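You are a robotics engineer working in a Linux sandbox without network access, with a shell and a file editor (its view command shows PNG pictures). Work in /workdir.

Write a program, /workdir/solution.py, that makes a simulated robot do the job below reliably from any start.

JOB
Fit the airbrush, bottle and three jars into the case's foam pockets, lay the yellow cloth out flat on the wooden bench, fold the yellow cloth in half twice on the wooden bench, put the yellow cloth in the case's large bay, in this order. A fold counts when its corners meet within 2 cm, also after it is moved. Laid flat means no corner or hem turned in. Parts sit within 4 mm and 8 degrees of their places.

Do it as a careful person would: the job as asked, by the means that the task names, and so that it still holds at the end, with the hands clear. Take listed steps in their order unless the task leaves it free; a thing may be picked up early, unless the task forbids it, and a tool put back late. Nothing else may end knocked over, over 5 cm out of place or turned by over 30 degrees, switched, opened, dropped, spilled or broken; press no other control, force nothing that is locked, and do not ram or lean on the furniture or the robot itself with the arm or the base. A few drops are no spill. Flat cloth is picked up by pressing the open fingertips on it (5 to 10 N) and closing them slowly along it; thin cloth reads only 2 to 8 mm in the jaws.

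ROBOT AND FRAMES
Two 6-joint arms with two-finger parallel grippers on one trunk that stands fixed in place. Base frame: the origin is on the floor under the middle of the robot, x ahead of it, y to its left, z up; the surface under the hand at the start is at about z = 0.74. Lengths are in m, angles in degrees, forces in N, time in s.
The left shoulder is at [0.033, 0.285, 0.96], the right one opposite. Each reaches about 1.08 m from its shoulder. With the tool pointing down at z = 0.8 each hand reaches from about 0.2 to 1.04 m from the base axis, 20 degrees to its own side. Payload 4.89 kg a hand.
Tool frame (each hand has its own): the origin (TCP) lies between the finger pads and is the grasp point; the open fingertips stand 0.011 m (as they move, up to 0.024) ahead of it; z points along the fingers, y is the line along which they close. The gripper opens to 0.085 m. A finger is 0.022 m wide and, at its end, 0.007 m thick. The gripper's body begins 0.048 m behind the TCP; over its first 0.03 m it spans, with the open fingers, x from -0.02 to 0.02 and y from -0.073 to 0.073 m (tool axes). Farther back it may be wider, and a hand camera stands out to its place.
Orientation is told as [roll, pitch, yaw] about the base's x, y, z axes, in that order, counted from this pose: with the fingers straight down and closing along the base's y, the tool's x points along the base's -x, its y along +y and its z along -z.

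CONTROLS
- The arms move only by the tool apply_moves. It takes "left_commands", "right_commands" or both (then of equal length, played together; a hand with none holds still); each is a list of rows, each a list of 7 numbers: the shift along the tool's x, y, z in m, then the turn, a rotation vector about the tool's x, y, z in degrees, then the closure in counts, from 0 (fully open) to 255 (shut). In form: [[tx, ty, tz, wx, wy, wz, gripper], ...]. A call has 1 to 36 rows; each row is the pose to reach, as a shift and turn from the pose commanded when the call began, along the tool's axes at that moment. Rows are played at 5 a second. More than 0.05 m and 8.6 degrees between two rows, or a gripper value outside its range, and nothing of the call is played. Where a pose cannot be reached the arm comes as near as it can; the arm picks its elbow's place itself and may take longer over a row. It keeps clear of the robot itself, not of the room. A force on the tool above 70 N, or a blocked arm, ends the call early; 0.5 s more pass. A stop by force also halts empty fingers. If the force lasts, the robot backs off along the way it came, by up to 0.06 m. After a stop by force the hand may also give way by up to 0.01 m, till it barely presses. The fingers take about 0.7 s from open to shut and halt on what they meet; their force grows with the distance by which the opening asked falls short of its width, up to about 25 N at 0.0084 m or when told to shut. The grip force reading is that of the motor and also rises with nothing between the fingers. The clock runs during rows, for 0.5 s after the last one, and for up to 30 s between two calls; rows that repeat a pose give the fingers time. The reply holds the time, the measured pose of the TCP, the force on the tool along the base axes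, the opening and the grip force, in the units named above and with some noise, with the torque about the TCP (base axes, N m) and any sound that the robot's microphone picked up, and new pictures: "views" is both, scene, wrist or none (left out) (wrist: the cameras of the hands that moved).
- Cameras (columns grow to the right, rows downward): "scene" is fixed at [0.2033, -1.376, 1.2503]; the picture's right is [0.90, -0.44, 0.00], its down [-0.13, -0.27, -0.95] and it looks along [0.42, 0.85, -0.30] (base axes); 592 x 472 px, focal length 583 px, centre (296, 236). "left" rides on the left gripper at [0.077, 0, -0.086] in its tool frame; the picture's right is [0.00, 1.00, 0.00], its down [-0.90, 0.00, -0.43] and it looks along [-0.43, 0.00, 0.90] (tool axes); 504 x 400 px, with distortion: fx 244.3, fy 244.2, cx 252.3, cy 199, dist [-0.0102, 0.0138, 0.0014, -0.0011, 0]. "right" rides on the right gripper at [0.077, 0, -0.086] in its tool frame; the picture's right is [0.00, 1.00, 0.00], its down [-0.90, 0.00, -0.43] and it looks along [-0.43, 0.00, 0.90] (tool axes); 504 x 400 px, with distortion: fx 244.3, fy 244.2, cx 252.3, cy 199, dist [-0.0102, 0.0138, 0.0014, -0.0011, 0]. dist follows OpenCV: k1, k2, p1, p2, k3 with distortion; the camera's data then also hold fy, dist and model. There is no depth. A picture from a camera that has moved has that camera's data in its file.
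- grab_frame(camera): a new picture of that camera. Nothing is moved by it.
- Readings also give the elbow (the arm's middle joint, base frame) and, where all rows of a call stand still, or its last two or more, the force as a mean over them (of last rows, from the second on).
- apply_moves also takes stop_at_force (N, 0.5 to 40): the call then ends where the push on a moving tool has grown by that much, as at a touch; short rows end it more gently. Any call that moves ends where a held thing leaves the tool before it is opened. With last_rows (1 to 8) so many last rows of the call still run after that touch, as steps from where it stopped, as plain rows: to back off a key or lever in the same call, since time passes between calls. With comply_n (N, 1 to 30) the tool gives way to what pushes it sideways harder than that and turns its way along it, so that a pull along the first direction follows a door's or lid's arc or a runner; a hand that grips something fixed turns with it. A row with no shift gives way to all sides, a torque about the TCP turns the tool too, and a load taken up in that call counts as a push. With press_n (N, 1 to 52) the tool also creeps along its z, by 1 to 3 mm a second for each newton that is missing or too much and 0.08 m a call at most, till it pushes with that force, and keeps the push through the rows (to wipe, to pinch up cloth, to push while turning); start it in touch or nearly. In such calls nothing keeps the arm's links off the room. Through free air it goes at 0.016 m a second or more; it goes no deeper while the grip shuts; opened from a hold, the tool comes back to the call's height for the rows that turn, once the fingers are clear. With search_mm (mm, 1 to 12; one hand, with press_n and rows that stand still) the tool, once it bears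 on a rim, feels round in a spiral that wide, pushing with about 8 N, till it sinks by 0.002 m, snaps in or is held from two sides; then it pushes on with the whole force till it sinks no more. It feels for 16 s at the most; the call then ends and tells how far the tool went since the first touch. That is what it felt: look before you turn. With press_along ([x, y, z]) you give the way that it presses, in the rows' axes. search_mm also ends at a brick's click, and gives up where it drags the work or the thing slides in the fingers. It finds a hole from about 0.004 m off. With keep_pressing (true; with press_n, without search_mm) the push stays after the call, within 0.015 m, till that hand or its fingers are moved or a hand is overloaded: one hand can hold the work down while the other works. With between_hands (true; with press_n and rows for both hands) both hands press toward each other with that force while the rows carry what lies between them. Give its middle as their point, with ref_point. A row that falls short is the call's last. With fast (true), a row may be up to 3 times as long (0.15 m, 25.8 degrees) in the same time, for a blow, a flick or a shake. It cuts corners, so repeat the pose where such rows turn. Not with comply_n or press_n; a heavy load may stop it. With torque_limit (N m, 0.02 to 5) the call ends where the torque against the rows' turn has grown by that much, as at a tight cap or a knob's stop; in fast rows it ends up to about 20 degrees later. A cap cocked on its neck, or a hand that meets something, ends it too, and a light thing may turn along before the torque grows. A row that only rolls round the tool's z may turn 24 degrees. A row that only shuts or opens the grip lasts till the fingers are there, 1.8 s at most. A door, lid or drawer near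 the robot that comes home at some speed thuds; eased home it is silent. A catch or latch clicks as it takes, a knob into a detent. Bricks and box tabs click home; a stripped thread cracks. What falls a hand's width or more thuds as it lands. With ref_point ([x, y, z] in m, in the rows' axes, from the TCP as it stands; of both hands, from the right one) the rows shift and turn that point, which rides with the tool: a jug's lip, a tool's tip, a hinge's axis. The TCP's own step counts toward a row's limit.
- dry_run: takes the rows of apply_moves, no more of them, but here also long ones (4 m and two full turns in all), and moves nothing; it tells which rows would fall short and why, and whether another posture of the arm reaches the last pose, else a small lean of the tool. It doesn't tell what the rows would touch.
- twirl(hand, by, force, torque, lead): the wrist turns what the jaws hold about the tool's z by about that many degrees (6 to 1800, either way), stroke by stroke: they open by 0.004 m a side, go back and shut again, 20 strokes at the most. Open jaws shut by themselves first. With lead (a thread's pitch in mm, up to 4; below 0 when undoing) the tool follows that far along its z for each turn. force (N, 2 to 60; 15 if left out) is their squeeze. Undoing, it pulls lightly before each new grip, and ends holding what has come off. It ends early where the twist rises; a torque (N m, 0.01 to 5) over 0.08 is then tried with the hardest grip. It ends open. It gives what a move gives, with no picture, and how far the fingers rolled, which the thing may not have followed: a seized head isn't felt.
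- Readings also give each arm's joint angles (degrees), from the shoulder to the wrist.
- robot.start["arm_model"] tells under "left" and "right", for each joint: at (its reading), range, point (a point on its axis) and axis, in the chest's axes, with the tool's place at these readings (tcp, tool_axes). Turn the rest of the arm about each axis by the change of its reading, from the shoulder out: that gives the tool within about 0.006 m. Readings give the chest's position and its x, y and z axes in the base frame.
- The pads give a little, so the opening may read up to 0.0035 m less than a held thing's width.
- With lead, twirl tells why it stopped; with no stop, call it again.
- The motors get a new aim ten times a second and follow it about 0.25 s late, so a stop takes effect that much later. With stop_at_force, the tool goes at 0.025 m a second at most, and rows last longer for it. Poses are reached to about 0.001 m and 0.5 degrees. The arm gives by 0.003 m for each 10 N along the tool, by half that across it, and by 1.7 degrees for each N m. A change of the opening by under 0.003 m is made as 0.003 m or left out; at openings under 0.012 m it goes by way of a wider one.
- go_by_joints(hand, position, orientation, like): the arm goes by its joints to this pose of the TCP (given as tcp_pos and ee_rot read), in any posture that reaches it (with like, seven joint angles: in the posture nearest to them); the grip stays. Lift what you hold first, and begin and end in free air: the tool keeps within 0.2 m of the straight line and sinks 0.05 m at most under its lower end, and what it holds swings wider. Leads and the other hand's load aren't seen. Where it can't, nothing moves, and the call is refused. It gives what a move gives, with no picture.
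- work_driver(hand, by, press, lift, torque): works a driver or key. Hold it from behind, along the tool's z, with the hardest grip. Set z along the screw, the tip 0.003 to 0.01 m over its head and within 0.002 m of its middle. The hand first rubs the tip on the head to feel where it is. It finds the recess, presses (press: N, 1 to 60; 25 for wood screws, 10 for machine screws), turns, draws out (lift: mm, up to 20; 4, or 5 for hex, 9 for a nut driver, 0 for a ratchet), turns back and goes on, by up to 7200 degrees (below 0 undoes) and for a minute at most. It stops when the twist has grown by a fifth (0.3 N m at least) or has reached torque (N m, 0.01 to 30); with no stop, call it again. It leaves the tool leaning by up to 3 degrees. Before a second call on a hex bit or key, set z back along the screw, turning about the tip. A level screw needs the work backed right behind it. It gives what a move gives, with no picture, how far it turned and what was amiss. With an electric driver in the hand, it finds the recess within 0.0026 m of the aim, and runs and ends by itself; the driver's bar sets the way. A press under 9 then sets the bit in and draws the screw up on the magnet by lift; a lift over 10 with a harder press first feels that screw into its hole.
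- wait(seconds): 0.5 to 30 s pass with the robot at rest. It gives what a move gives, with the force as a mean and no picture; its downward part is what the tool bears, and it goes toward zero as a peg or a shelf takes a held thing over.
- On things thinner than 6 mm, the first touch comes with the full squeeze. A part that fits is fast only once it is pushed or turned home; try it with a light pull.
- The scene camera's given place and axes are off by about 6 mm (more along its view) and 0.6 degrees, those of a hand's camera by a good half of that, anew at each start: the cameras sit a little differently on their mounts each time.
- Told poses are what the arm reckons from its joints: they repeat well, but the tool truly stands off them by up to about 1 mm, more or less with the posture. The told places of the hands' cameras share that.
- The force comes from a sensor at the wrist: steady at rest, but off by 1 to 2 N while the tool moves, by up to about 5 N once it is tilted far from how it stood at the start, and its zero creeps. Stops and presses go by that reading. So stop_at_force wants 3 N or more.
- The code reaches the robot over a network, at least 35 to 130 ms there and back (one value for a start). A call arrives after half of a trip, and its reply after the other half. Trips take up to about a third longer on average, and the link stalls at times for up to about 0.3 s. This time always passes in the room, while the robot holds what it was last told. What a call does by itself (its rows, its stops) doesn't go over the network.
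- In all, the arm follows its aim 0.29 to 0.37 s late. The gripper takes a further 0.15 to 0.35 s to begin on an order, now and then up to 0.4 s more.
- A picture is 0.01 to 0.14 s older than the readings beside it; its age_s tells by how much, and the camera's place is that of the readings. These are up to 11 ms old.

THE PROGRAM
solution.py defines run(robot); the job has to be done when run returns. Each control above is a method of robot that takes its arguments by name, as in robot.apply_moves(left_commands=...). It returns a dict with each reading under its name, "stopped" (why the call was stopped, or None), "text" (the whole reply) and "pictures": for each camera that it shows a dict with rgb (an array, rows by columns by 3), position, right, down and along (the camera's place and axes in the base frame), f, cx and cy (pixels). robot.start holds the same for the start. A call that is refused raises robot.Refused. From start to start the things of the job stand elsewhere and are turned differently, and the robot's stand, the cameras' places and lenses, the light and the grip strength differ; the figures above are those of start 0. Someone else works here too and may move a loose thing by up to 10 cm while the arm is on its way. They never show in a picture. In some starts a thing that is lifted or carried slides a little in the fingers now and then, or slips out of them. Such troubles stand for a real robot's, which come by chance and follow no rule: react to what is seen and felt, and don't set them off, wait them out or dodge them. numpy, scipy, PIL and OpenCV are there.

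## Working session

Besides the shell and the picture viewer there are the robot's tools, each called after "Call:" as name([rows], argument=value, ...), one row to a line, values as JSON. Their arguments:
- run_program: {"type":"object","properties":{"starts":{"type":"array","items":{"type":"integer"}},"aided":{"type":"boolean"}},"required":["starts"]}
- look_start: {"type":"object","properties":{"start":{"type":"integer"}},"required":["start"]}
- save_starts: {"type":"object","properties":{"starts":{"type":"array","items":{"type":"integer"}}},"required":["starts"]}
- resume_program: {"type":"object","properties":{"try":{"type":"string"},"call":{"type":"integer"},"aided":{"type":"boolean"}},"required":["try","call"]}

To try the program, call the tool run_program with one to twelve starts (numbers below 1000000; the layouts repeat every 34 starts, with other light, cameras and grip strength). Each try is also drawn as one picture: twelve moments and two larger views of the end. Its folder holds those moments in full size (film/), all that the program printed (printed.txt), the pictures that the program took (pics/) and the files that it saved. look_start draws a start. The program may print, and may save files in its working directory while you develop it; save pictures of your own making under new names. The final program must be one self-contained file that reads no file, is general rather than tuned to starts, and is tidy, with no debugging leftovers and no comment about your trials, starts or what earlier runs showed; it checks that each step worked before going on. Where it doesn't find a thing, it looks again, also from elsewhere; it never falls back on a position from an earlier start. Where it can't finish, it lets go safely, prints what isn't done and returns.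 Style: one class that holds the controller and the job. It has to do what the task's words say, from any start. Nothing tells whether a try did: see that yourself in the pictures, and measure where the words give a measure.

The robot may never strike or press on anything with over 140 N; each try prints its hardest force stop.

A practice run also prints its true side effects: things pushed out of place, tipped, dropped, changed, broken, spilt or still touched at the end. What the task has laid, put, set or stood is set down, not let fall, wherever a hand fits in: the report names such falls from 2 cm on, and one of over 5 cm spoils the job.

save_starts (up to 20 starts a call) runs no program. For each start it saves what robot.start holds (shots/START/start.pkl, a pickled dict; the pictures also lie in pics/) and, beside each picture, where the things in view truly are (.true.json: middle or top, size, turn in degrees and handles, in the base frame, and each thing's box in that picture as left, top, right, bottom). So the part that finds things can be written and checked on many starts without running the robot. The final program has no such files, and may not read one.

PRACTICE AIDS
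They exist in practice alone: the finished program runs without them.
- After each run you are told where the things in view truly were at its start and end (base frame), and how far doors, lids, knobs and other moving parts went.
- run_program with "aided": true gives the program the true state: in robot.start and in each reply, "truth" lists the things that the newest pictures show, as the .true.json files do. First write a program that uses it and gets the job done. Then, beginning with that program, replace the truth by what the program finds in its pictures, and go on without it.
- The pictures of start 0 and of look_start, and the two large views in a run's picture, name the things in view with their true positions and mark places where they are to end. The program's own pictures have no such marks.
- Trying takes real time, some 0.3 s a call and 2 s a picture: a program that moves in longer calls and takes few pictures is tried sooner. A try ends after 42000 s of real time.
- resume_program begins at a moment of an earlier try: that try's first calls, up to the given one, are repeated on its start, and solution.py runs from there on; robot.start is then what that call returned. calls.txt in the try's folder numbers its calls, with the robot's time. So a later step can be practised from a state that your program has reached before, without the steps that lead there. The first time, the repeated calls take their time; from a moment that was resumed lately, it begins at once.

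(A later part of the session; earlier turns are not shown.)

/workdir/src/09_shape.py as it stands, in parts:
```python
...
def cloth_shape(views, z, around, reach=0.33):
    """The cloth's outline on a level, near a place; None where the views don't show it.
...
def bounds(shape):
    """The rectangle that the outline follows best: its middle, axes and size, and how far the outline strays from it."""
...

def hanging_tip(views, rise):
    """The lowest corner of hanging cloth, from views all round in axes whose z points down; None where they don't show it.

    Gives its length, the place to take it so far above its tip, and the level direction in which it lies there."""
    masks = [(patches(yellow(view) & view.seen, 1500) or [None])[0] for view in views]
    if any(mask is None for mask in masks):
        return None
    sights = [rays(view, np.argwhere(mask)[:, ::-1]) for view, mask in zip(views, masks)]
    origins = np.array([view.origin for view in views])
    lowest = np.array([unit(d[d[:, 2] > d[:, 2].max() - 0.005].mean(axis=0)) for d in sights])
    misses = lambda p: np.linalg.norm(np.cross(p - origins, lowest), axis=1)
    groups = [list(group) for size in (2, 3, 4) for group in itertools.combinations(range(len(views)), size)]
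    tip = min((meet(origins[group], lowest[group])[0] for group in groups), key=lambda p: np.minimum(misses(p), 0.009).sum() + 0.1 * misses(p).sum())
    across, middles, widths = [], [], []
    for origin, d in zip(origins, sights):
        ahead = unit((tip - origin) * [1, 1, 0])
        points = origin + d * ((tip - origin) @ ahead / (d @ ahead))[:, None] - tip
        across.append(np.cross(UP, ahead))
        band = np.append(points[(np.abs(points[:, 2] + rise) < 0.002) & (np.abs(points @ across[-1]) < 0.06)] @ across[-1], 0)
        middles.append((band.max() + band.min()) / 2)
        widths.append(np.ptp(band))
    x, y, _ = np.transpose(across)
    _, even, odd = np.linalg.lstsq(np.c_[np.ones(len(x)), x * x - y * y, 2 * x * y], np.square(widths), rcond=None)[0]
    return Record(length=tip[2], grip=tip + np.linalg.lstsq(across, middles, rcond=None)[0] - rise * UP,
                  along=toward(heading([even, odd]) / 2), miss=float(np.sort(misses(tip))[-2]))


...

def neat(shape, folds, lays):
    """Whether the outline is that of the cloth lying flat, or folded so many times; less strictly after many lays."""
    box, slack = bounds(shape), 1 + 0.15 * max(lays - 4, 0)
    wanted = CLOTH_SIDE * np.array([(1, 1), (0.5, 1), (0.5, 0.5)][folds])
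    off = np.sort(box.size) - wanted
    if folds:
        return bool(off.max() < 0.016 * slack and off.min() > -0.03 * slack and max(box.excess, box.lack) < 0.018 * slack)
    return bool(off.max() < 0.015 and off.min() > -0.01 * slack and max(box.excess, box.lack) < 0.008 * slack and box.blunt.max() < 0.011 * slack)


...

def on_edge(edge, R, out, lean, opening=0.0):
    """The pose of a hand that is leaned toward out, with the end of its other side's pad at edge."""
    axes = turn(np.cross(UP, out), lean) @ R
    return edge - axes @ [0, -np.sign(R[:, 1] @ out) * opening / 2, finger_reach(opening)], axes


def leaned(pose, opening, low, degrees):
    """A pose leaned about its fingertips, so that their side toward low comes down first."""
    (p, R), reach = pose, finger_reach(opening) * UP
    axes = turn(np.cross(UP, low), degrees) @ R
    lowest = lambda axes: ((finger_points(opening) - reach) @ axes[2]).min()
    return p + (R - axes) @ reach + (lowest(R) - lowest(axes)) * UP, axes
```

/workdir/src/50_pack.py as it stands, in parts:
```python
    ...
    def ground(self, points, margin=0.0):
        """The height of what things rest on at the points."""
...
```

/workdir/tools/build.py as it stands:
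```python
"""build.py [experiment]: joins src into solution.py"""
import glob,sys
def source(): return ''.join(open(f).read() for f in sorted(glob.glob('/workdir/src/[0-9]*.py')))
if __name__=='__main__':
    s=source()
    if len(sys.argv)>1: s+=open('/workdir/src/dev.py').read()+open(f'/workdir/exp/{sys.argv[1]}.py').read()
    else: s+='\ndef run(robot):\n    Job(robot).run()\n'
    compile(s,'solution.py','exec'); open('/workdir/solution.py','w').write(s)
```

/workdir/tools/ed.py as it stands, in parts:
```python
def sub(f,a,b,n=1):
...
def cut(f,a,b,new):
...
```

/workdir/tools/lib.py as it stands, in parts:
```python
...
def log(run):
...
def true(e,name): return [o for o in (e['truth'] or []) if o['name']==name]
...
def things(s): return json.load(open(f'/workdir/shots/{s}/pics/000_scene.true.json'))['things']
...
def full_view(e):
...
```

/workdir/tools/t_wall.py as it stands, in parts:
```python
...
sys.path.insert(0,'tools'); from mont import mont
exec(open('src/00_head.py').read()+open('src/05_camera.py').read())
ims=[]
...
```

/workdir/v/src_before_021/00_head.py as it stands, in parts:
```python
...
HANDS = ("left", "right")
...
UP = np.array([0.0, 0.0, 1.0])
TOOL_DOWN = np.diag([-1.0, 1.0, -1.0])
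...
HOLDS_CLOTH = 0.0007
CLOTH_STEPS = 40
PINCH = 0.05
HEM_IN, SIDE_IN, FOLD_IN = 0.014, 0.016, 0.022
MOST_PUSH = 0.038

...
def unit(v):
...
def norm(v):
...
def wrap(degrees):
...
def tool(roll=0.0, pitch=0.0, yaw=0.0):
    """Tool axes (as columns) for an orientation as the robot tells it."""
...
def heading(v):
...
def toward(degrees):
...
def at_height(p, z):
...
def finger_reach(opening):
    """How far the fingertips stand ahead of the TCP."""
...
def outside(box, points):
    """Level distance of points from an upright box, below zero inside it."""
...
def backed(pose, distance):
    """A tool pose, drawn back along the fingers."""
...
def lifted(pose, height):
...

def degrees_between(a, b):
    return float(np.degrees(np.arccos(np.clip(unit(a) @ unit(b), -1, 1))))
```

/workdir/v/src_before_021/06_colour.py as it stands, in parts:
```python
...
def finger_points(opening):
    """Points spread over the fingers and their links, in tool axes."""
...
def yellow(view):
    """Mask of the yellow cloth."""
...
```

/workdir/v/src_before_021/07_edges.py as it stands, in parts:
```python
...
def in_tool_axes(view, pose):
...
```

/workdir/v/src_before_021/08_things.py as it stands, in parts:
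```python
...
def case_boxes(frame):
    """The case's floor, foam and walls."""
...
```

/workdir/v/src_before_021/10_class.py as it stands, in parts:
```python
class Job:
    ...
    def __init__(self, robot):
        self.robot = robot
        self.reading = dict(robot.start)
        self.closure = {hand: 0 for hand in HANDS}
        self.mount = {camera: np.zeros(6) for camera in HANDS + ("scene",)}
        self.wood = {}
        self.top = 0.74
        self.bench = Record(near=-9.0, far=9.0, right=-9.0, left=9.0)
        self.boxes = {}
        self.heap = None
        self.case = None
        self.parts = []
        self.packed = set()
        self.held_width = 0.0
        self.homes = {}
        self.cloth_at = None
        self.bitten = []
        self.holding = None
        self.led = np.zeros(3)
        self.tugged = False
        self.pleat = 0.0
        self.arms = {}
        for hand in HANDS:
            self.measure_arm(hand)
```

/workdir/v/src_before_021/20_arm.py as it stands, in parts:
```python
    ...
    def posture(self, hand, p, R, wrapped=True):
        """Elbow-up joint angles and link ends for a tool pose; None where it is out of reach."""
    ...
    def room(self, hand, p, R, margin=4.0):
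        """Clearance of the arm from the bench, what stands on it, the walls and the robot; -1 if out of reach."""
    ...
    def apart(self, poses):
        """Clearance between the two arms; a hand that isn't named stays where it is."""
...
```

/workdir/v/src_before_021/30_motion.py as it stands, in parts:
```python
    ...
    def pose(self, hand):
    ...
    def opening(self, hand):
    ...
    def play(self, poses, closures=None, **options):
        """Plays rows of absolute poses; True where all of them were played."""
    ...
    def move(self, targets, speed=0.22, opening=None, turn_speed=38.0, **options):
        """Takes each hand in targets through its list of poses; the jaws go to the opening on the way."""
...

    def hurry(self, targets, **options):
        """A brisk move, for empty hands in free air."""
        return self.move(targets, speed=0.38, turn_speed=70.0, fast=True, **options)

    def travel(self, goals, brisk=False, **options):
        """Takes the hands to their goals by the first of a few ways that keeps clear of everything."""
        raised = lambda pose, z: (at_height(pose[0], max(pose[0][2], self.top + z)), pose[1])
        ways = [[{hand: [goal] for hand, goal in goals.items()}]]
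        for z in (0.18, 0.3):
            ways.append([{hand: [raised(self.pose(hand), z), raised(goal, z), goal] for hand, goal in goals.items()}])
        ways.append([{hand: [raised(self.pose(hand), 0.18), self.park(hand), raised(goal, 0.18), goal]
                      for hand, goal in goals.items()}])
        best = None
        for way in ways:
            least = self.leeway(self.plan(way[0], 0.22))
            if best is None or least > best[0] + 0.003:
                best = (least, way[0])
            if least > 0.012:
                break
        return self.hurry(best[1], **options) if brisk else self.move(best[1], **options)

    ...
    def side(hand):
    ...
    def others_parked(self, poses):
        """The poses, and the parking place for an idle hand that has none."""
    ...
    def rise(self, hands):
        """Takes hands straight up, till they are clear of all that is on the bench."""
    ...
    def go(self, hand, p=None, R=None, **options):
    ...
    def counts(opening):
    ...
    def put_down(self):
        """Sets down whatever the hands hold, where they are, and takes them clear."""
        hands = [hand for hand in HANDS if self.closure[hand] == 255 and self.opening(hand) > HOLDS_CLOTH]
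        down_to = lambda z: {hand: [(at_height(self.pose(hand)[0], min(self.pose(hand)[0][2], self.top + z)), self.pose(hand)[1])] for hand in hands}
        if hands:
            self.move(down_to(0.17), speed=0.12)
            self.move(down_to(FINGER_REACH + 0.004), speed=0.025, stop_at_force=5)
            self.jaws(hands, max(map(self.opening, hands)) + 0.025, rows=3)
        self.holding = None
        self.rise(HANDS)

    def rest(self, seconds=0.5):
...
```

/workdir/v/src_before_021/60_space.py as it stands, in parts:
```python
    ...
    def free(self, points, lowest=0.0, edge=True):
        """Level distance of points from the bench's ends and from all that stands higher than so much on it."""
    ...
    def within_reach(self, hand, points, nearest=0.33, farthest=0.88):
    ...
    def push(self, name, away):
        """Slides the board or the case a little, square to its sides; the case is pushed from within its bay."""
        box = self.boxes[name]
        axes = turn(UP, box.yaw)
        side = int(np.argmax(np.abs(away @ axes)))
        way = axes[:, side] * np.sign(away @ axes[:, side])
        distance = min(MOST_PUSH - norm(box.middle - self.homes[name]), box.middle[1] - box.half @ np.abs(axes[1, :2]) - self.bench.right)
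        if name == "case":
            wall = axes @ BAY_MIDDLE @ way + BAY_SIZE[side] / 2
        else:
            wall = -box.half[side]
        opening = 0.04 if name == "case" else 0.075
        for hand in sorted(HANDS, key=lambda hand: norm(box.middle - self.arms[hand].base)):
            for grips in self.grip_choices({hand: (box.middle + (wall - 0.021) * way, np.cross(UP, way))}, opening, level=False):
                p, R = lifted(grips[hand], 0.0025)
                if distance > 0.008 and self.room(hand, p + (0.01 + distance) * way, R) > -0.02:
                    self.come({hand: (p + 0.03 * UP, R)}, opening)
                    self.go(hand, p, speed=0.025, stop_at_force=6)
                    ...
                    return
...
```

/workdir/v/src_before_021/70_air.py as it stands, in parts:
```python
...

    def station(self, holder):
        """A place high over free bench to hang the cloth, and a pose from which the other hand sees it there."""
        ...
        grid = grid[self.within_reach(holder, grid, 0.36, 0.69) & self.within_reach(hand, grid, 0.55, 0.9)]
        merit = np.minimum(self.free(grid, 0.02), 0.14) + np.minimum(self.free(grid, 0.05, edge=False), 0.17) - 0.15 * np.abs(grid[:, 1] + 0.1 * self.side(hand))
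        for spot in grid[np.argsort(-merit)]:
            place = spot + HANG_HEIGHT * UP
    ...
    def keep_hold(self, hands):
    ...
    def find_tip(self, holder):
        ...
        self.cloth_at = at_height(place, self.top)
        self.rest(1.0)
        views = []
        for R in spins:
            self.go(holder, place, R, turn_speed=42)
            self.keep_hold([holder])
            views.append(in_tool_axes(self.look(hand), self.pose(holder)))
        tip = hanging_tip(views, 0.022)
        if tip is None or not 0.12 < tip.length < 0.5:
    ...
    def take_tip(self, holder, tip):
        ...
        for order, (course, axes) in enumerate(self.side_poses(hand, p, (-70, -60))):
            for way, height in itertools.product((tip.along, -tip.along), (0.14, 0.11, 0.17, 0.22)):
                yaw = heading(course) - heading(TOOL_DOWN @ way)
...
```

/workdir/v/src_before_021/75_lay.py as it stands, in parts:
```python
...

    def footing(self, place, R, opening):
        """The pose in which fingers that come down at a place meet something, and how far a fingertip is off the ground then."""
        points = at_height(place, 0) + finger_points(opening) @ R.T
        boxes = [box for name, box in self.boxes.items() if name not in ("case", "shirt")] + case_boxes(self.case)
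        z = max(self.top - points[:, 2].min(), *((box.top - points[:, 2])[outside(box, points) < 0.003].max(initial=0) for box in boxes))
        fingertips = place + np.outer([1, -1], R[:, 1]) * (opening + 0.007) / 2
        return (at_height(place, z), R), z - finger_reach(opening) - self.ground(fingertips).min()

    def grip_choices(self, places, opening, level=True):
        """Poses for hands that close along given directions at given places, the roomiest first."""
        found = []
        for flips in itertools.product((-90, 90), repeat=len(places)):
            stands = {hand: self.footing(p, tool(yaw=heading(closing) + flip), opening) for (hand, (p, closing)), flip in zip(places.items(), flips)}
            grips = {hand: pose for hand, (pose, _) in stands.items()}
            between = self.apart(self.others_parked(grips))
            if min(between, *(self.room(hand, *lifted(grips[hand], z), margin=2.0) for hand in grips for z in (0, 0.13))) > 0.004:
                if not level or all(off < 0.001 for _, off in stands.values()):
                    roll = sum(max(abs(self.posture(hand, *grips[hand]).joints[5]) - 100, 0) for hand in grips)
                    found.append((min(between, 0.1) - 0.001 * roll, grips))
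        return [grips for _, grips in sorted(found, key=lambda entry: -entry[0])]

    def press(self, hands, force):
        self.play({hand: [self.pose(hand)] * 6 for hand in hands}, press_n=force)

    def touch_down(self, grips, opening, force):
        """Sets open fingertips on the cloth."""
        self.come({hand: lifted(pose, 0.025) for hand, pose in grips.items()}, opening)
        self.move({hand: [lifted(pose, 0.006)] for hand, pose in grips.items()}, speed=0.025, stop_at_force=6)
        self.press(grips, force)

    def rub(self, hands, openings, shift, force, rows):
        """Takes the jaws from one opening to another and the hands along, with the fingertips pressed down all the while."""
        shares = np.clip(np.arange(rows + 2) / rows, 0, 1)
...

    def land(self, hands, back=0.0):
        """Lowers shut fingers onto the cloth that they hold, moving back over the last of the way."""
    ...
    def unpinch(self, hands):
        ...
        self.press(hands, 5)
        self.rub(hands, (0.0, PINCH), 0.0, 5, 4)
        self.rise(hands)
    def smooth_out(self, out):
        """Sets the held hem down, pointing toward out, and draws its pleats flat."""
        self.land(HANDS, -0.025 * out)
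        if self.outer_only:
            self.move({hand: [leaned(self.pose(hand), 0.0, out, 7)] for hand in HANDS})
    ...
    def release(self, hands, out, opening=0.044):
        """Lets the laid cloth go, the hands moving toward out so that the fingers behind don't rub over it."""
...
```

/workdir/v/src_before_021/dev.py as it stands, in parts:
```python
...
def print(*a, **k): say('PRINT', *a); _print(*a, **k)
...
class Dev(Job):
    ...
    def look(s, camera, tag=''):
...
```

```bash
cd /workdir && cat src/08_things.py && grep -n "def part_box" -A12 src/09_parts.py && grep -n "def finger_points" -A10 src/*.py && grep -n "def case_boxes" -A10 src/*.py; for s in 15 16 18 19 20 21 22 23 40 42 46 47; do echo "== $s"; tail -n 12 runs/014_start$s/printed.txt | cut -c1-200 | head -3; grep -h PUSH runs/014_start$s/dev.txt; done
```

```text
def from_above(views, mark, z, grid):
    """The mean, over the views, of what mark gives for each pixel, on a level grid; NaN where none of them sees it."""
    points = grid + z * UP
    total, weights = 0.0, 0.0
    for view in views:
        pixels, line = project(view, points), points - view.origin
        weight = (sample(view.seen, pixels) > 0.99) * (line @ view.axes[:, 2] > 0.02) * (line[..., 2] ** 2 / (line ** 2).sum(axis=-1)) ** 3
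        total, weights = total + weight * sample(mark(view), pixels), weights + weight
    return np.where(weights > 0.01, total / np.maximum(weights, 1e-6), np.nan)


def best_match(maps, stencils, yaws, grid):
    """Where and how turned stencils, functions of level points, fit maps on a grid best; also the fit, up to 1."""
    offsets = np.stack(np.mgrid[-60:61, -60:61], axis=-1) * MAP_STEP
    best = (-np.inf,)
    for yaw in yaws:
        kernels = [stencil(*(offsets @ turn(UP, yaw)[:2, :2]).T).T.astype(np.float32) for stencil in stencils]
        score = sum(cv2.filter2D(np.nan_to_num(m).astype(np.float32), -1, k, borderType=cv2.BORDER_CONSTANT) for m, k in zip(maps, kernels))
        fit = score.max() / sum(np.maximum(k, 0).sum() for k in kernels)
        if fit > best[0]:
            best = (fit, grid[np.unravel_index(score.argmax(), score.shape)], yaw)
    return best


def within(x, y, size, margin=0.0):
    return (np.abs(x) < size[0] / 2 + margin) & (np.abs(y) < size[1] / 2 + margin)


def framed(size):
    """A stencil that is 1 on a rectangle and -1 on a frame round it."""
    return lambda x, y: 2.0 * within(x, y, size) - within(x, y, size, 0.02)


def find_bench(views, top):
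    grid = np.stack(np.mgrid[0:1.5:MAP_STEP, -0.9:1.0:MAP_STEP, 0:1], axis=-1)[:, :, 0]
    wood = np.nan_to_num(from_above(views, lambda view: tinted(view, "wood") - 0.3, top, grid))
    score = cv2.blur(wood, tuple(int(side / MAP_STEP) for side in BENCH_SIZE[::-1]), borderType=cv2.BORDER_CONSTANT)
    middle, half = grid[np.unravel_index(score.argmax(), score.shape)], np.array(BENCH_SIZE) / 2
    bench = Record(near=middle[0] - half[0], far=middle[0] + half[0], right=middle[1] - half[1], left=middle[1] + half[1])
    bench.grid = np.stack(np.mgrid[bench.near:bench.far:MAP_STEP, bench.right:bench.left:MAP_STEP, 0:1], axis=-1)[:, :, 0]
    return bench


def find_board(views, top, grid):
    grey = from_above(views, lambda view: tinted(view, "grey") * (view.light > 0.42) - 0.5 * tinted(view, "wood"), top + 0.008, grid)
    fit, middle, yaw = best_match([grey], [framed(BOARD_SIZE)], range(0, 180, 3), grid)
    return box_at(middle, yaw, BOARD_SIZE, top + BOARD_SIZE[2]) if fit > 0.35 else None


def find_heap(views, mark, top, height, grid):
    """A box round the largest patch of one colour."""
    found = patches(closed(np.nan_to_num(from_above(views, mark, top + 0.02, grid)) > 0.4, 2), 150)
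    if not found:
        return None
    middle, size, yaw = cv2.minAreaRect((1000 * grid[found[0]][:, :2]).astype(np.float32))
    return box_at(np.array(middle) / 1000, yaw, np.array(size) / 1000, top + height, 0.0004 * min(size))


def spot_case(views, top, grid):
    """The case's place and turn to a centimetre and a few degrees, or None."""
    dull = lambda view: np.maximum(tinted(view, "case"), tinted(view, "grey")) * (view.light < 0.68)
    maps = [from_above(views, lambda view: np.maximum(dull(view), tinted(view, "orange")) - 0.5 * tinted(view, "wood"), top + 0.024, grid),
            from_above(views, lambda view: tinted(view, "case") - tinted(view, "grey") - tinted(view, "orange"), top + 0.02, grid)]
    halves = lambda x, y: 0.5 * within(x, y, CASE_SIZE) * np.sign(y - BAY_MIDDLE[1] + BAY_SIZE[1] / 2)
    fit, middle, yaw = best_match(maps, [framed(CASE_SIZE), halves], range(0, 360, 4), grid)
    return np.array([middle[0], middle[1], yaw]) if fit > 0.3 else None


def case_boxes(frame):
    """The case's floor, foam and walls."""
    wide, long, high = CASE_SIZE
    split = BAY_MIDDLE[1] - BAY_SIZE[1] / 2
    pieces = [(0, 0, wide, long, BAY_MIDDLE[2]), (0, (split - long / 2) / 2, wide, split + long / 2, FOAM_TOP)]
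    pieces += [(0, y, wide, 0.004, high) for y in (0.002 - long / 2, split - 0.002, long / 2 - 0.002)]
    pieces += [(x, 0, 0.004, long, high) for x in (0.002 - wide / 2, wide / 2 - 0.002)]
    p, R = frame
    return [box_at(p + R @ [x, y, 0], heading(R[:, 0]), size, p[2] + top) for x, y, *size, top in pieces]


def case_outline(eye):
    """The edges, seen from the eye, where the case meets the bench and the foam meets the pockets' floors."""
    corners = np.array([(-1, -1), (1, -1), (1, 1), (-1, 1)]) * CASE_SIZE[:2] / 2
    circles = [[(x, y) + radius * toward(-a)[:2] / 0.994 for a in range(0, 360, 15)] for x, y, radius in ROUND_POCKETS]
    points, ways = [], []
    for loop, step, low, high in [(corners, 0.008, 0, CASE_SIZE[2])] + [(p, 0.004, POCKET_FLOOR, FOAM_TOP) for p in circles + [AIRBRUSH_POCKET]]:
        loop = np.c_[loop, np.zeros(len(loop))]
        p, w = along_lines(np.stack([loop, np.roll(loop, -1, axis=0)], axis=1), step)
        p[:, 2] = np.where(((eye - p) * np.cross(w, UP)).sum(axis=1) > 0, low, high)
        points.append(p)
        ways.append(w)
    return np.vstack(points), np.vstack(ways)


def fit_case(views, top, guess, reaches):
    """The case's place and turn, to under a millimetre, and the share of its edges in view that were found."""
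    frame = lambda x: (np.array([x[0], x[1], top]), turn(UP, x[2]))
    p, R = frame(guess)
    outlines = [case_outline(R.T @ (view.origin - p)) for view in views]
    images = [np.where(view.seen, cv2.GaussianBlur(view.rgb[..., 0] - view.rgb[..., 2].astype(np.float32), (0, 0), 0.6), np.nan) for view in views]

    def model(x):
        p, R = frame(x)
        return [(view, image, p + points @ R.T, ways @ R.T) for view, image, (points, ways) in zip(views, images, outlines)]

    fit = fit_edges(model, guess, [0.01, 0.01, 4], reaches, faint=4)
    in_view = sum((sample(view.seen, project(view, points)) > 0.99).sum() for view, _, points, _ in model(fit.numbers))
    return fit.numbers, fit.hits.sum() / (in_view + 20)


174:def part_box(part):
175-    kind, middle = part.kind, middle_of(part)
176-    if kind is AIRBRUSH:
177-        return box_at(middle, heading(part.R[:, 0]), (kind.length, 0.066), middle[2] + kind.radius, 0.02)
178-    if lying(part):
179-        return box_at(middle, heading(part.R[:, 2]), (kind.length, 2 * kind.radius), middle[2] + kind.radius, 0.005)
180-    return box_at(middle, 0, (2 * kind.radius,) * 2, middle[2] + kind.length / 2, kind.radius)
181-
182-
183-def part_bodies(part):
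184-    """A part as convex bodies, a little larger than it is."""
185-    return [part.p + (body.origin + np.vstack([(r + 0.002) * RING + h * UP for h, r in body.profile]) @ body.axes.T) @ part.R.T
186-            for body in part.kind.solids]
src/06_colour.py:58:def finger_points(opening):
src/06_colour.py-59-    """Points spread over the fingers and their links, in tool axes."""
src/06_colour.py-60-    sections = [(0, 0.011, 0.007), (0.012, 0.011, 0.009), (0.025, 0.011, 0.013), (0.036, 0.011, 0.016), (0.046, 0.019, 0.03), (0.06, 0.019, 0.033)]
src/06_colour.py-61-    return np.array([(x, side * (opening / 2 + y), finger_reach(opening) - back) for back, wide, thick in sections
src/06_colour.py-62-                     for x in (-wide, 0, wide) for y in (0, thick / 2, thick) for side in (1, -1)])
src/06_colour.py-63-
src/06_colour.py-64-
src/06_colour.py-65-def disc(radius):
src/06_colour.py-66-    return cv2.getStructuringElement(cv2.MORPH_ELLIPSE, (2 * radius + 1, 2 * radius + 1))
src/06_colour.py-67-
src/06_colour.py-68-
src/08_things.py:69:def case_boxes(frame):
src/08_things.py-70-    """The case's floor, foam and walls."""
src/08_things.py-71-    wide, long, high = CASE_SIZE
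src/08_things.py-72-    split = BAY_MIDDLE[1] - BAY_SIZE[1] / 2
src/08_things.py-73-    pieces = [(0, 0, wide, long, BAY_MIDDLE[2]), (0, (split - long / 2) / 2, wide, split + long / 2, FOAM_TOP)]
src/08_things.py-74-    pieces += [(0, y, wide, 0.004, high) for y in (0.002 - long / 2, split - 0.002, long / 2 - 0.002)]
src/08_things.py-75-    pieces += [(x, 0, 0.004, long, high) for x in (0.002 - wide / 2, wide / 2 - 0.002)]
src/08_things.py-76-    p, R = frame
src/08_things.py-77-    return [box_at(p + R @ [x, y, 0], heading(R[:, 0]), size, p[2] + top) for x, y, *size, top in pieces]
src/08_things.py-78-
src/08_things.py-79-
== 15
packed 597 1648
ERR SystemError('real time is up')
== 16
trying again: the jar was lost on the way
packed 602 1745
trying again: the hanging cloth isn't to be seen
PUSH board [-2.  37.3  0. ]
== 18
trying again: the jar was lost on the way
trying again: the jar has moved
pack failed not every part is in its pocket
PUSH board [-15.4  34.6   0. ]
== 19
packed 627 1754
ERR SystemError('real time is up')
== 20
trying again: the jar has moved
packed 527 1481
ERR SystemError('real time is up')
PUSH board [ 4.  37.7  0. ]
== 21
trying again: the jaws missed the jar
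packed 449 1268
stowed 901 5618 52.8
PUSH board [ 4.  38.1  0. ]
PUSH case [  6.7 -36.2   0. ]
== 22
packed 645 1744
trying again: the hanging cloth isn't to be seen
trying again: the hanging cloth isn't to be seen
== 23
packed 542 1537
ERR SystemError('real time is up')
PUSH board [-3.9 37.5  0. ]
== 40
packed 410 1285
trying again: the cloth isn't where it was
ERR Trouble("the cloth isn't folded in the bay")
== 42
trying again: the jar couldn't be put where it was to go
packed 607 1717
trying again: the cloth's corners weren't found
PUSH board [-2.  37.5  0. ]
PUSH case [  5.3 -32.9   0. ]
== 46
packed 649 1769
ERR SystemError('real time is up')
== 47
trying again: the jar was lost on the way
packed 655 1787
ERR SystemError('real time is up')
```

```bash
cd /workdir && cat > /tmp/c.py <<'E'
exec(open('/workdir/tools/lib.py').read())
import re
for s in (15,16,18,19,20,21,22,23,40,42,46,47):
    L=log(f'014_start{s}'); t=open(f'runs/014_start{s}/dev.txt').read().split('\n'); cur=None; b=[o for o in things(s%34) if o['name']=='wooden bench'][0]['top']; out=[]
    for l in t:
        if l.startswith('DRAG spread'):
            m=re.search(r'end \[(.*?)\] out (\S+).*gap (\S+)',l); cur=[np.array([*map(float,m[1].split()),0]),float(m[2]),float(m[3])]
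        if l.startswith('SMOOTH') and cur: cur.append(l.split()[2][0])
        if l.startswith('TUG') : out.append('   '+l)
        if l.startswith('SHAPE') and cur:
            e=L[int(l.split()[1])]; sh=cloth_shape([full_view(e)],.742,np.array(true(e,'yellow cloth')[0]['centre'])); x=(sh.rim-cur[0])@toward(cur[1]); y=(sh.rim-cur[0])@toward(cur[1]+90)
            out.append(f"{s} near {b[0]-.395:.2f} end {cur[0][:2]} out {cur[1]:.0f} gap {cur[2]} {cur[3]} x {1000*x.min():.0f} {1000*x.max():.0f} y {1000*y.min():.0f} {1000*y.max():.0f} a {l.split()[3]}"); cur=None
    if cur: out.append(f'{s} near {b[0]-.395:.2f} {cur}')
    print('\n'.join(out))
E
python3 /tmp/c.py
```

```text
15 near 0.30 end [0.451 0.125] out -180 gap 0.044 T x -267 67 y -150 172 a 0.82
   TUG True way 86 led -180 fault 1 by 60
15 near 0.30 end [0.4885 0.125 ] out -180 gap 0.044 F x -213 93 y -179 164 a 0.90
   TUG True way -1 led -180 fault 0 by 100
15 near 0.30 [array([0.726, 0.125, 0.   ]), 0.0, 0.046, 'T']
16 near 0.45 end [0.7825 0.125 ] out 0 gap 0.022 F x -249 106 y -166 159 a 0.88
   TUG False way 93 led 0 fault 16 by 0
16 near 0.45 end [0.5575 0.125 ] out -180 gap 0.022 T x -183 105 y -174 162 a 0.81
16 near 0.45 end [0.7825 0.125 ] out 0 gap 0.023 F x -232 110 y -194 151 a 0.94
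   TUG False way 97 led 0 fault 1 by 0
16 near 0.45 end [0.5575 0.125 ] out -180 gap 0.022 T x -217 90 y -162 197 a 0.87
   TUG False way -7 led -180 fault 6 by 0
16 near 0.45 end [0.7825 0.125 ] out 0 gap 0.023 F x -215 106 y -169 188 a 0.88
   TUG True way 175 led 0 fault 0 by 100
18 near 0.40 end [0.7345 0.1875] out 0 gap 0.014 T x -254 78 y -147 151 a 0.85
   TUG False way 89 led 0 fault 11 by 0
18 near 0.40 end [0.5345 0.1875] out -180 gap 0.014 F x -229 98 y -170 185 a 0.91
18 near 0.40 end [0.5095 0.1875] out -180 gap 0.014 T x -230 99 y -202 172 a 0.91
   TUG False way -82 led -180 fault 0 by 0
18 near 0.40 end [0.722  0.2125] out 10 gap 0.023 F x -237 96 y -191 166 a 0.90
   TUG False way -161 led 10 fault 14 by 0
18 near 0.40 end [0.5095 0.1875] out -180 gap 0.014 T x -178 98 y -172 167 a 0.82
   TUG True way 2 led -180 fault 0 by 100
18 near 0.40 end [0.847 0.175] out -20 gap 0.029 F x -161 97 y -167 170 a 0.78
18 near 0.40 end [0.5345 0.1875] out -180 gap 0.014 T x -171 97 y -171 170 a 0.83
   TUG True way -0 led -180 fault 0 by 100
19 near 0.35 end [0.5575 0.0375] out -180 gap 0.025 F x -224 71 y -155 201 a 0.64
19 near 0.35 end [0.8075 0.0375] out 0 gap 0.028 T x -222 62 y -186 117 a 0.41
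19 near 0.35 end [0.545  0.0375] out -180 gap 0.024 F x -246 83 y -138 149 a 0.73
19 near 0.35 [array([0.5825, 0.0375, 0.    ]), -180.0, 0.025]
20 near 0.45 end [0.8075 0.075 ] out 0 gap 0.018 T x -209 95 y -154 198 a 0.80
20 near 0.45 end [0.5825 0.075 ] out -180 gap 0.018 F x -182 106 y -181 169 a 0.84
   TUG True way 4 led -180 fault 2 by 100
21 near 0.25 end [0.575 0.275] out 160 gap 0.006 F x -252 64 y -161 172 a 0.88
   TUG True way -21 led 160 fault 1 by 100
22 near 0.30 end [0.5625 0.1375] out -180 gap 0.029 T x -212 97 y -189 154 a 0.85
   TUG False way 4 led -180 fault 1 by 0
22 near 0.30 end [0.8    0.1375] out 0 gap 0.04 F x -230 110 y -216 168 a 0.91
   TUG False way 97 led 0 fault 8 by 0
22 near 0.30 end [0.6125 0.125 ] out 170 gap 0.032 T x -176 101 y -168 165 a 0.79
23 near 0.30 end [0.75   0.0625] out 0 gap 0.018 F x -233 85 y -160 196 a 0.80
23 near 0.30 end [0.575  0.0625] out -180 gap 0.017 T x -229 99 y -169 207 a 0.82
23 near 0.30 end [0.575  0.0625] out -180 gap 0.017 F x -192 96 y -188 176 a 0.75
23 near 0.30 end [0.575  0.0625] out -180 gap 0.017 T x -155 95 y -213 168 a 0.64
40 near 0.45 [array([0.5615, 0.1125, 0.    ]), -180.0, 0.034, 'T']
42 near 0.25 end [0.575 0.15 ] out 170 gap -0.007 T x -199 81 y -190 143 a 0.68
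46 near 0.45 end [ 0.574  -0.0125] out -180 gap 0.049 F x -225 85 y -179 158 a 0.84
   TUG True way 3 led -180 fault 0 by 100
47 near 0.40 end [0.5345 0.1625] out -180 gap 0.058 F x -217 85 y -204 143 a 0.67
47 near 0.40 end [0.7845 0.15  ] out 0 gap 0.063 T x -204 104 y -144 210 a 0.65
47 near 0.40 end [0.5345 0.1625] out -180 gap 0.058 F x -203 104 y -168 166 a 0.87
   TUG True way -2 led -180 fault 2 by 100
   TUG True way -177 led -180 fault 8 by 100
47 near 0.40 end [0.547  0.1625] out -180 gap 0.058 T x -246 85 y -164 208 a 0.93
   TUG False way 81 led -180 fault 2 by 0
47 near 0.40 end [0.547  0.1625] out -180 gap 0.058 F x -253 99 y -218 162 a 0.90
   TUG True way -75 led -180 fault 5 by 60
   TUG False way -169 led -180 fault 14 by 0
47 near 0.40 end [0.797 0.15 ] out 0 gap 0.066 T x -242 88 y -165 200 a 0.92
   TUG True way -98 led 0 fault 2 by 100
```

```bash
cd /workdir && for s in 18 20 47 21; do grep -h -B3 "out of reach" runs/014_start$s/dev.txt | cut -c1-420 | head -9; echo; done; python3 - <<'E'
import pickle
s=pickle.load(open('/workdir/shots/0/start.pkl','rb')); print(s['arm_model']['right']['range'], s['arm_model']['left']['range'])
E
```

```text
   [579 989/4478] l [0.6908, 0.3054, 0.7706] [6.8, -0.1, 90.2] w=0.0024 F=[1.4, 1.3, 4.4] | r [0.7326, 0.0722, 0.7696] [6.7, -0.7, 90.0] w=0.0018 F=[0.3, 0.3, 1.8] move smooth_out lee 0.057 
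   [580 991/4490] l [0.6912, 0.3056, 0.7709] [7.0, -0.1, 90.2] w=0.0024 F=[0.3, 1.0, 3.6] T=[-0.16, -0.05, 0.01] | r [0.7326, 0.0723, 0.7687] [6.7, -0.7, 90.0] w=0.0018 F=[-0.3, 0.1, 3.1] T=[0.04, -0.09, -0.04] press smooth_out lee 0.056 
   [581 995/4522] l [0.7649, 0.3052, 0.7587] [6.9, 0.1, 90.2] w=0.0633 F=[-1.0, 1.4, 2.6] T=[-0.14, -0.11, 0.06] | r [0.8066, 0.0726, 0.7571] [6.9, -0.9, 90.0] w=0.0637 F=[-2.5, 1.1, 3.8] T=[-0.09, -0.08, 0.02] rub smooth_out lee 0.050 
   [582 996/4534] l [0.7656, 0.3058, 0.8723] [7.0, 0.2, 90.2] w=0.0619 F=[0.0, 1.1, -0.5] | r [0.8057, 0.0718, 0.8454] [6.8, -1.0, 90.0] w=0.0619 F=[0.2, 0.3, -0.2] move rise lee -1.000  right hand out of reach, approached as far as the arm can: row 5 (row 5: joint 3 at its end (1 is at the shoulder); short by 0.026 m and 0.0 degrees)
   [583 998/4537] l [0.7652, 0.3059, 0.8843] [7.0, 0.2, 90.2] w=0.0619 F=[0.4, 1.1, -0.2] | r [0.8037, 0.0705, 0.8657] [6.3, -0.9, 90.0] w=0.0619 F=[-0.1, 0.2, -0.6] move rise lee -1.000  right hand out of reach, approached as far as the arm can: row 2 (row 2: joint 3 at its end (1 is at the shoulder); short by 0.011 m and 0.0 degrees)

   [383 727/2791] l [0.7677, 0.2259, 0.77] [6.9, -0.3, 90.2] w=0.002 F=[0.8, -0.9, 0.8] | r [0.8019, -0.0738, 0.7728] [6.6, -0.3, 89.7] w=0.0017 F=[0.8, -0.4, 6.5] move smooth_out lee 0.046 
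   [384 729/2820] l [0.768, 0.2257, 0.7684] [6.8, -0.3, 90.2] w=0.002 F=[-0.8, 0.0, 3.5] T=[0.03, -0.01, -0.02] | r [0.8014, -0.0737, 0.7732] [6.6, -0.2, 89.7] w=0.0017 F=[0.1, 0.0, 3.6] T=[0.03, -0.15, -0.03] press smooth_out lee 0.046 
   [385 733/2901] l [0.8421, 0.2252, 0.7583] [6.9, -0.5, 90.2] w=0.0632 F=[-0.9, -0.3, 3.5] T=[0.03, -0.07, 0.0] | r [0.8759, -0.0742, 0.7578] [6.9, -0.1, 89.7] w=0.0629 F=[-0.5, 0.9, 3.8] T=[-0.02, -0.14, 0.03] rub smooth_out lee 0.001 
   [386 735/2972] l [0.8424, 0.226, 0.8854] [6.9, -0.4, 90.2] w=0.0615 F=[0.3, 0.6, -1.0] | r [0.8738, -0.0744, 0.8713] [6.7, -0.1, 89.7] w=0.0615 F=[-0.3, 0.1, -0.4] move rise lee -1.000  right hand out of reach, approached as far as the arm can: row 6 (row 6: joint 3 at its end (1 is at the shoulder); short by 0.014 m and 0.0 degrees)

   [463 867/3851] l [0.7583, 0.283, 0.7699] [7.0, 0.2, 90.3] w=0.0029 F=[0.0, 0.3, 0.8] | r [0.766, 0.0169, 0.7704] [7.4, -0.1, 89.9] w=0.0045 F=[0.9, 0.1, 2.1] move smooth_out lee 0.056 
   [464 869/3884] l [0.7588, 0.2832, 0.7687] [6.9, 0.2, 90.3] w=0.0029 F=[-0.3, 0.7, 3.3] T=[-0.07, -0.03, 0.02] | r [0.766, 0.0172, 0.7689] [7.2, -0.1, 89.9] w=0.0045 F=[0.2, 0.0, 3.9] T=[0.0, 0.12, -0.02] press smooth_out lee 0.056 
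   [465 872/3935] l [0.8335, 0.2835, 0.7597] [6.6, 0.1, 90.3] w=0.0637 F=[-1.2, 0.4, 3.1] T=[-0.09, -0.13, 0.02] | r [0.8403, 0.0179, 0.7594] [7.2, -0.1, 90.0] w=0.0637 F=[0.7, 0.3, 3.8] T=[0.04, 0.03, 0.01] rub smooth_out lee 0.050 
   [466 874/3947] l [0.8335, 0.2833, 0.8475] [6.7, 0.1, 90.3] w=0.0611 F=[0.0, 0.1, -0.1] | r [0.8387, 0.0167, 0.8288] [6.8, -0.2, 89.9] w=0.0608 F=[1.0, 0.2, -0.2] move rise lee -1.000  right hand out of reach, approached as far as the arm can: row 4 (row 4: joint 3 at its end (1 is at the shoulder); short by 0.017 m and 0.0 degrees)
   [467 875/3950] l [0.8331, 0.2835, 0.8676] [6.7, 0.1, 90.3] w=0.0608 F=[-0.5, 0.3, -0.5] | r [0.8364, 0.0155, 0.8489] [6.6, -0.3, 89.9] w=0.0608 F=[0.7, -0.2, -0.2] move rise lee -1.000  right hand out of reach, approached as far as the arm can: row 2 (row 2: joint 3 at its end (1 is at the shoulder); short by 0.01 m and 0.0 degrees)
--
   [511 949/4666] r [0.5367, 0.0696, 1.2601] [0.0, 0.0, 55.9] w=0.0019 F=[1.0, -0.4, -0.4] move go lee 0.256 
  look 103 left find_tip find_tip call 513
TIP right len 0.405 miss 0.001 grip [-64.  21. 383.] along 76 true [-80.   7. 406.] r c3 [ 0. -9. 39.] w=1.9

   [479 864/5366] r [0.4509, -0.1165, 0.94] [0.0, -0.3, 29.9] w=0.0852 F=[0.5, 0.1, 0.2] move close_up lee 0.138 
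  look 104 right close_up stow call 481
CASE True [ 0.4855 -0.0962  0.74  ] 10.775367804249303 [-1.5  0.8] -0.2
   [482 867/5374] l [0.4201, 0.4196, 1.0203] [-0.2, 0.1, -45.0] w=0.0852 F=[-0.6, -0.6, 0.0] | r [0.8369, 0.0136, 0.8879] [5.1, -0.1, 83.6] w=0.0424 F=[0.5, -0.3, 0.2] move hurry lee -1.000  right hand out of reach, approached as far as the arm can: row 8 (row 8: joint 3 at its end (1 is at the shoulder); short by 0.005 m and 1.0 degrees)

[[-170.0, 170.0], [-95.0, 112.0], [0.0, 0.0], [2.0, 164.0], [-66.0, 273.0], [-170.0, 170.0], [-175.0, 175.0]] [[-170.0, 170.0], [-95.0, 112.0], [0.0, 0.0], [2.0, 164.0], [-66.0, 273.0], [-170.0, 170.0], [-175.0, 175.0]]
```

```bash
cd /workdir && cp -r src v/src_before_025 && cat > /tmp/e.py <<'E'
exec(open('/workdir/tools/ed.py').read())
# ---- head
sub('00_head.py','''CLOTH_STEPS = 40
PINCH = 0.05
HEM_IN, SIDE_IN, FOLD_IN = 0.014, 0.016, 0.022
''','''CLOTH_STEPS, STRICT_STEPS = 36, 16
PINCH = 0.05
HEM_IN, SIDE_IN, FOLD_IN = 0.014, 0.016, 0.022
# Scooping up the edge of folded cloth: how far in the inner finger pins it, the jaws' opening, how high that finger stands
# over the outer one, the greatest lean, the push, and the least opening at which the jaws hold all layers.
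TWO_LAYERS = Record(inset=0.036, opening=0.044, thick=0.002, lean=12, force=10, held=0.0037)
FOUR_LAYERS = Record(inset=0.064, opening=0.074, thick=0.0033, lean=7, force=11, held=0.0055)
LAYING_LEAN = 25
''')
# ---- shape
cut('09_shape.py','\n\ndef leaned(',None,'\n\n')
sub('09_shape.py','\n\n\n\ndef on_edge','\n\n\ndef on_edge')
sub('09_shape.py','''def neat(shape, folds, lays):
    """Whether the outline is that of the cloth lying flat, or folded so many times; less strictly after many lays."""
    box, slack = bounds(shape), 1 + 0.15 * max(lays - 4, 0)
''','''def neat(shape, folds, slack):
    """Whether the outline is that of the cloth lying flat, or folded so many times; slack widens what is let pass."""
    box = bounds(shape)
''')
sub('09_shape.py','''def hanging_tip(''','''def nearest_side(box, way):
    """The direction from a rectangle's middle to the side that lies most that way, and how far off that side is."""
    k = int(np.argmax(np.abs(way @ box.axes[:, :2])))
    return box.axes[:, k] * np.sign(way @ box.axes[:, k]), box.size[k] / 2


def hanging_tip(''')
sub('10_class.py','''        self.tugged = False
        self.pleat = 0.0
''','''        self.tugs = 0
''')
# ---- air
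sub('70_air.py','''    def station(self, holder):''','''    def side_room(self, hand, p, R, margin=4.0):
        """The same as room, for a hand that points sideways, whose wrist also has to keep off the robot's body."""
        arm = self.arms[hand]
        return min(self.room(hand, p, R, margin), norm((p - arm.hand * R[:, 2] - arm.base)[:2]) - 0.255)

    def station(self, holder):''')
sub('70_air.py','''        merit = np.minimum(self.free(grid, 0.02), 0.14) + np.minimum(self.free(grid, 0.05, edge=False), 0.17) - 0.15 * np.abs(grid[:, 1] + 0.1 * self.side(hand))
''','''        merit = (np.minimum(self.free(grid, 0.02), 0.14) + np.minimum(self.free(grid, 0.05, edge=False), 0.17)
                 - 0.15 * np.abs(grid[:, 1] + 0.1 * self.side(hand)) - 0.05 * self.within_reach(hand, grid, 0.0, 0.64))
''')
sub('70_air.py','''        self.rest(1.0)
        views = []
        for R in spins:
            self.go(holder, place, R, turn_speed=42)
            self.keep_hold([holder])
            views.append(in_tool_axes(self.look(hand), self.pose(holder)))
''','''        for drop in (0.0, 0.11, 0.2):
            self.go(holder, place - drop * UP, spins[0])
            self.rest(1.0)
            self.keep_hold([holder])
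            views = [in_tool_axes(self.look(hand), self.pose(holder))]
            if (yellow(views[0]) & views[0].seen).sum() > 4500:
                break
        for R in spins[1:]:
            self.go(holder, place - drop * UP, R, turn_speed=42)
            self.keep_hold([holder])
            views.append(in_tool_axes(self.look(hand), self.pose(holder)))
''')
cut('70_air.py','''            for way, height in itertools.product((tip.along''','''                if best is None''','''            for way, height, away in itertools.product((tip.along, -tip.along), (0.14, 0.11, 0.17, 0.22), (0.0, 0.06, 0.12)):
                yaw = heading(course) - heading(TOOL_DOWN @ way)
                place, spun = at_height(p + away * unit(p - self.arms[hand].base), self.top + height + tip.grip[2]), tool(yaw=yaw)
                target = place + spun @ tip.grip
                before = target - 0.095 * course
                gap = min(self.room(holder, place, spun, margin=2.0), self.room(hand, target, axes), self.side_room(hand, before, axes, margin=6.0))
                merit = (min(gap, 0.02) - 2e-4 * order - 5e-5 * abs(wrap(yaw + 90 * self.side(holder))) - 0.1 * max(way @ tip.grip, 0)
                         - 0.03 * away)
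''')
# ---- lay
cut('75_lay.py','''    def footing(''','''    def press(''','''    def footing(self, place, R, opening):
        """The pose in which jaws that come down at a place meet something, and how far a fingertip is off the ground then."""
        swept = [(x, y, finger_reach(opening)) for x in (-0.011, 0, 0.011) for y in np.linspace(-opening / 2, opening / 2, 11)]
        points = at_height(place, 0) + np.vstack([finger_points(opening), swept]) @ R.T
        boxes = [box for name, box in self.boxes.items() if name not in ("case", "shirt")] + case_boxes(self.case)
        z = max(self.top - points[:, 2].min(), *((box.top - points[:, 2])[outside(box, points) < 0.003].max(initial=0) for box in boxes))
        fingertips = place + np.outer([1, -1], R[:, 1]) * (opening + 0.007) / 2
        return (at_height(place, z), R), z - finger_reach(opening) - self.ground(fingertips).min()

    def grip_choices(self, places, opening, uneven=0.001):
        """Poses for hands that close along given directions at given places, the roomiest first."""
        found = []
        for flips in itertools.product((-90, 90), repeat=len(places)):
            feet = {hand: self.footing(p, tool(yaw=heading(closing) + flip), opening) for (hand, (p, closing)), flip in zip(places.items(), flips)}
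            if all(off < uneven for _, off in feet.values()):
                grips = {hand: pose for hand, (pose, _) in feet.items()}
                between = self.apart(self.others_parked(grips))
                if min(between, *(self.room(hand, *lifted(grips[hand], z), margin=2.0) for hand in grips for z in (0, 0.13))) > 0.004:
                    roll = sum(max(abs(self.posture(hand, *grips[hand]).joints[5]) - 100, 0) for hand in grips)
                    found.append((min(between, 0.1) - 0.001 * roll, grips))
        return [grips for _, grips in sorted(found, key=lambda entry: -entry[0])]

    def stands(self, places, out, opening):
        """Ways for the hands to stand with one pad at each place and the other farther out; each as places and upright axes."""
        return [{hand: (places[hand], R) for hand, (_, R) in grips.items()}
                for grips in self.grip_choices({hand: (p + opening / 2 * out, out) for hand, p in places.items()}, opening)]

    def edge_poses(self, stands, out, height, lean, opening=0.0):
        """The poses of hands that lean toward out, their inner pads' ends so high over their stands."""
        return {hand: on_edge(at_height(p, self.ground(p) + height), R, out, lean, opening) for hand, (p, R) in stands.items()}

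''')
cut('75_lay.py','''    def rub(''','''    def land(''','''    def rub(self, shifts, openings, force, rows):
        """Takes the jaws from one opening to another and each hand along by its shift, with the fingertips pressed down all the while."""
        shares = np.clip(np.arange(rows + 2) / rows, 0, 1)
        widths = np.interp(shares, [0, 1], openings)
        ways = [(t, finger_reach(openings[0]) - finger_reach(width)) for t, width in zip(shares, widths)]
        self.play({hand: [backed((self.pose(hand)[0] + t * shift, self.pose(hand)[1]), -sink) for t, sink in ways[:1] + ways[:-1]]
                   for hand, shift in shifts.items()}, {hand: [self.counts(width) for width in widths] for hand in shifts}, press_n=force)

    def pinch(self, grips, opening, force=8):
        """Pinches the lying cloth and lifts it a little; False where a hand has got none."""
        self.touch_down(grips, opening, force)
        self.rub(dict.fromkeys(grips, 0.0), (opening, 0.0), force, 10)
        self.shift(list(grips), 0.025 * UP, speed=0.06)
        return all(HOLDS_CLOTH < self.opening(hand) < 0.014 for hand in grips)

    def scoop(self, stands, out, layers):
        """One finger pins the folded cloth while the other comes in along the bench under its edge; False where layers are left behind."""
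        widths = np.interp(np.arange(12), [0, 10], [layers.opening, 0])
        leans = np.minimum(np.degrees(np.arcsin(layers.thick / (widths + 0.007))), layers.lean)
        steps = [self.edge_poses(stands, out, layers.thick, lean, width) for lean, width in zip(leans, widths)]
        self.touch_down(steps[0], layers.opening, layers.force)
        self.play({hand: [(step[hand][0] + self.pose(hand)[0] - steps[0][hand][0], step[hand][1]) for step in steps[:1] + steps[:-1]] for hand in stands},
                  {hand: [self.counts(width) for width in widths] for hand in stands}, press_n=layers.force)
        self.shift(list(stands), 0.02 * UP, speed=0.06)
        return min(map(self.opening, stands)) > layers.held

    def iron(self, stands, out, layers):
        """One finger pins the cloth while the other strokes it flat toward its edge."""
        wide = min(layers.opening + 0.018, 0.082)
        self.touch_down(self.edge_poses(stands, out, 0.004, 0), 0.0, 6)
        self.rub(dict.fromkeys(stands, wide / 2 * out), (0.0, wide), 6, 8)
        self.rise(stands)

    def unscoop(self, stands, out, layers):
        """Undoes a scoop that went wrong."""
        self.through([self.edge_poses(stands, out, 0.011, LAYING_LEAN)], speed=0.05)
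        self.release(stands, out, 0.05)
        self.iron({hand: (p - 0.014 * out, R) for hand, (p, R) in stands.items()}, out, layers)

''')
sub('75_lay.py','self.rub(hands, (0.0, PINCH), 0.0, 5, 4)','self.rub(dict.fromkeys(hands, 0.0), (0.0, PINCH), 5, 4)')
cut('75_lay.py','''        if self.outer_only:''','''        self.rise(HANDS)''','''        self.press(HANDS, 6)
        self.rub(dict.fromkeys(HANDS, 0.076 * out), (0.0, 0.062), 6, 11)
''')
sub('75_lay.py','"""Sets the held hem down, pointing toward out, and draws its pleats flat."""','"""Sets the held hem down and strokes it toward out, so that it isn\'t left turned in."""')
sub('60_space.py','opening, level=False)','opening, uneven=0.009)')
sub('30_motion.py','''    def hurry(''','''    def through(self, steps, **options):
        """Takes the hands through steps, each of which has a pose for every one of them."""
        return self.move(by_hand(steps), **options)

    def hurry(''')
sub('00_head.py','''def degrees_between(''','''def by_hand(steps):
    """Each hand's list of poses, from steps that have a pose for every hand."""
    return {hand: [step[hand] for step in steps] for hand in steps[0]}


def degrees_between(''')
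E
python3 /tmp/e.py; grep -n "def in_tool_axes" -A6 src/*.py; grep -n "def yellow(" -A4 src/*.py; grep -n "BOTTLE =\|JAR =\|AIRBRUSH =\|PLACES =" -A3 src/*.py | cut -c1-200
```

```text
src/07_edges.py:77:def in_tool_axes(view, pose):
src/07_edges.py-78-    origin, axes = relative(pose, (view.origin, view.axes))
src/07_edges.py-79-    return Record(**{**vars(view), "origin": origin, "axes": axes})
src/07_edges.py-80-
src/07_edges.py-81-
src/06_colour.py:94:def yellow(view):
src/06_colour.py-95-    """Mask of the yellow cloth."""
src/06_colour.py-96-    hue = (view.red > -0.2) & (view.red < 0.1 - 0.2 * view.blue) & (view.red < 0.26)
src/06_colour.py-97-    sure = opened(hue & (view.blue < -0.45) & (view.light > 0.25), 2)
src/06_colour.py-98-    likely = opened(hue & (view.blue < -0.24) & (view.light > 0.06), 1)
src/09_parts.py:9:JAR = Record(name="jar", mark="dark", mark_at=np.array([0, 0, 0.042]), mark_size=0.024, radius=0.016, length=0.046,
src/09_parts.py-10-             grip_at=np.array([0, 0, 0.02]), hang=0.048, solids=[
src/09_parts.py-11-    solid((0, 0, 0), UP, (0, 0, "white"), (0, 13.5, "white"), (3, 16, "white"), (33, 16, "white"), (36, 15.3, "dark"),
src/09_parts.py-12-          (45.2, 15.3, "dark"), (46, 14.5, "dark"), (46, 0, None))])
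src/09_parts.py:13:BOTTLE = Record(name="bottle", mark="blue", mark_at=np.array([0, 0, 0.078]), mark_size=0.02, radius=0.0195, length=0.084,
src/09_parts.py-14-                grip_at=np.array([0, 0, 0.036]), hang=0.062, solids=[
src/09_parts.py-15-    solid((0, 0, 0), UP, (0, 0, "white"), (0, 16.5, "white"), (3, 19.5, "label"), (55, 19.5, "white"), (68.5, 11, "blue"),
src/09_parts.py-16-          (83.2, 11, "blue"), (84, 10.2, "blue"), (84, 0, None))])
src/09_parts.py:17:AIRBRUSH = Record(name="airbrush", mark="red", mark_at=np.array([0.042, 0, 0]), mark_size=0.03, radius=0.007, length=0.15,
src/09_parts.py-18-                  grip_at=np.array([0.022, 0, 0]), hang=0.032, solids=[
src/09_parts.py-19-    solid((0, 0, 0), (1, 0, 0), (-75, 0, "chrome"), (-75, 2, "chrome"), (-52, 6.2, "chrome"), (14.5, 6.2, "red"), (35, 5.9, "red"),
src/09_parts.py-20-          (57, 4.6, "red"), (74, 2.6, "red"), (75, 0, None)),
--
src/09_parts.py:27:PLACES = [(AIRBRUSH, np.array([-0.005, -0.1296, POCKET_FLOOR + AIRBRUSH.radius]))] + [
src/09_parts.py-28-    (JAR if k else BOTTLE, np.array([x, y, POCKET_FLOOR])) for k, (x, y, _) in enumerate(ROUND_POCKETS)]
src/09_parts.py-29-RING = np.array([toward(a) for a in range(0, 360, 15)])
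src/09_parts.py-30-
```

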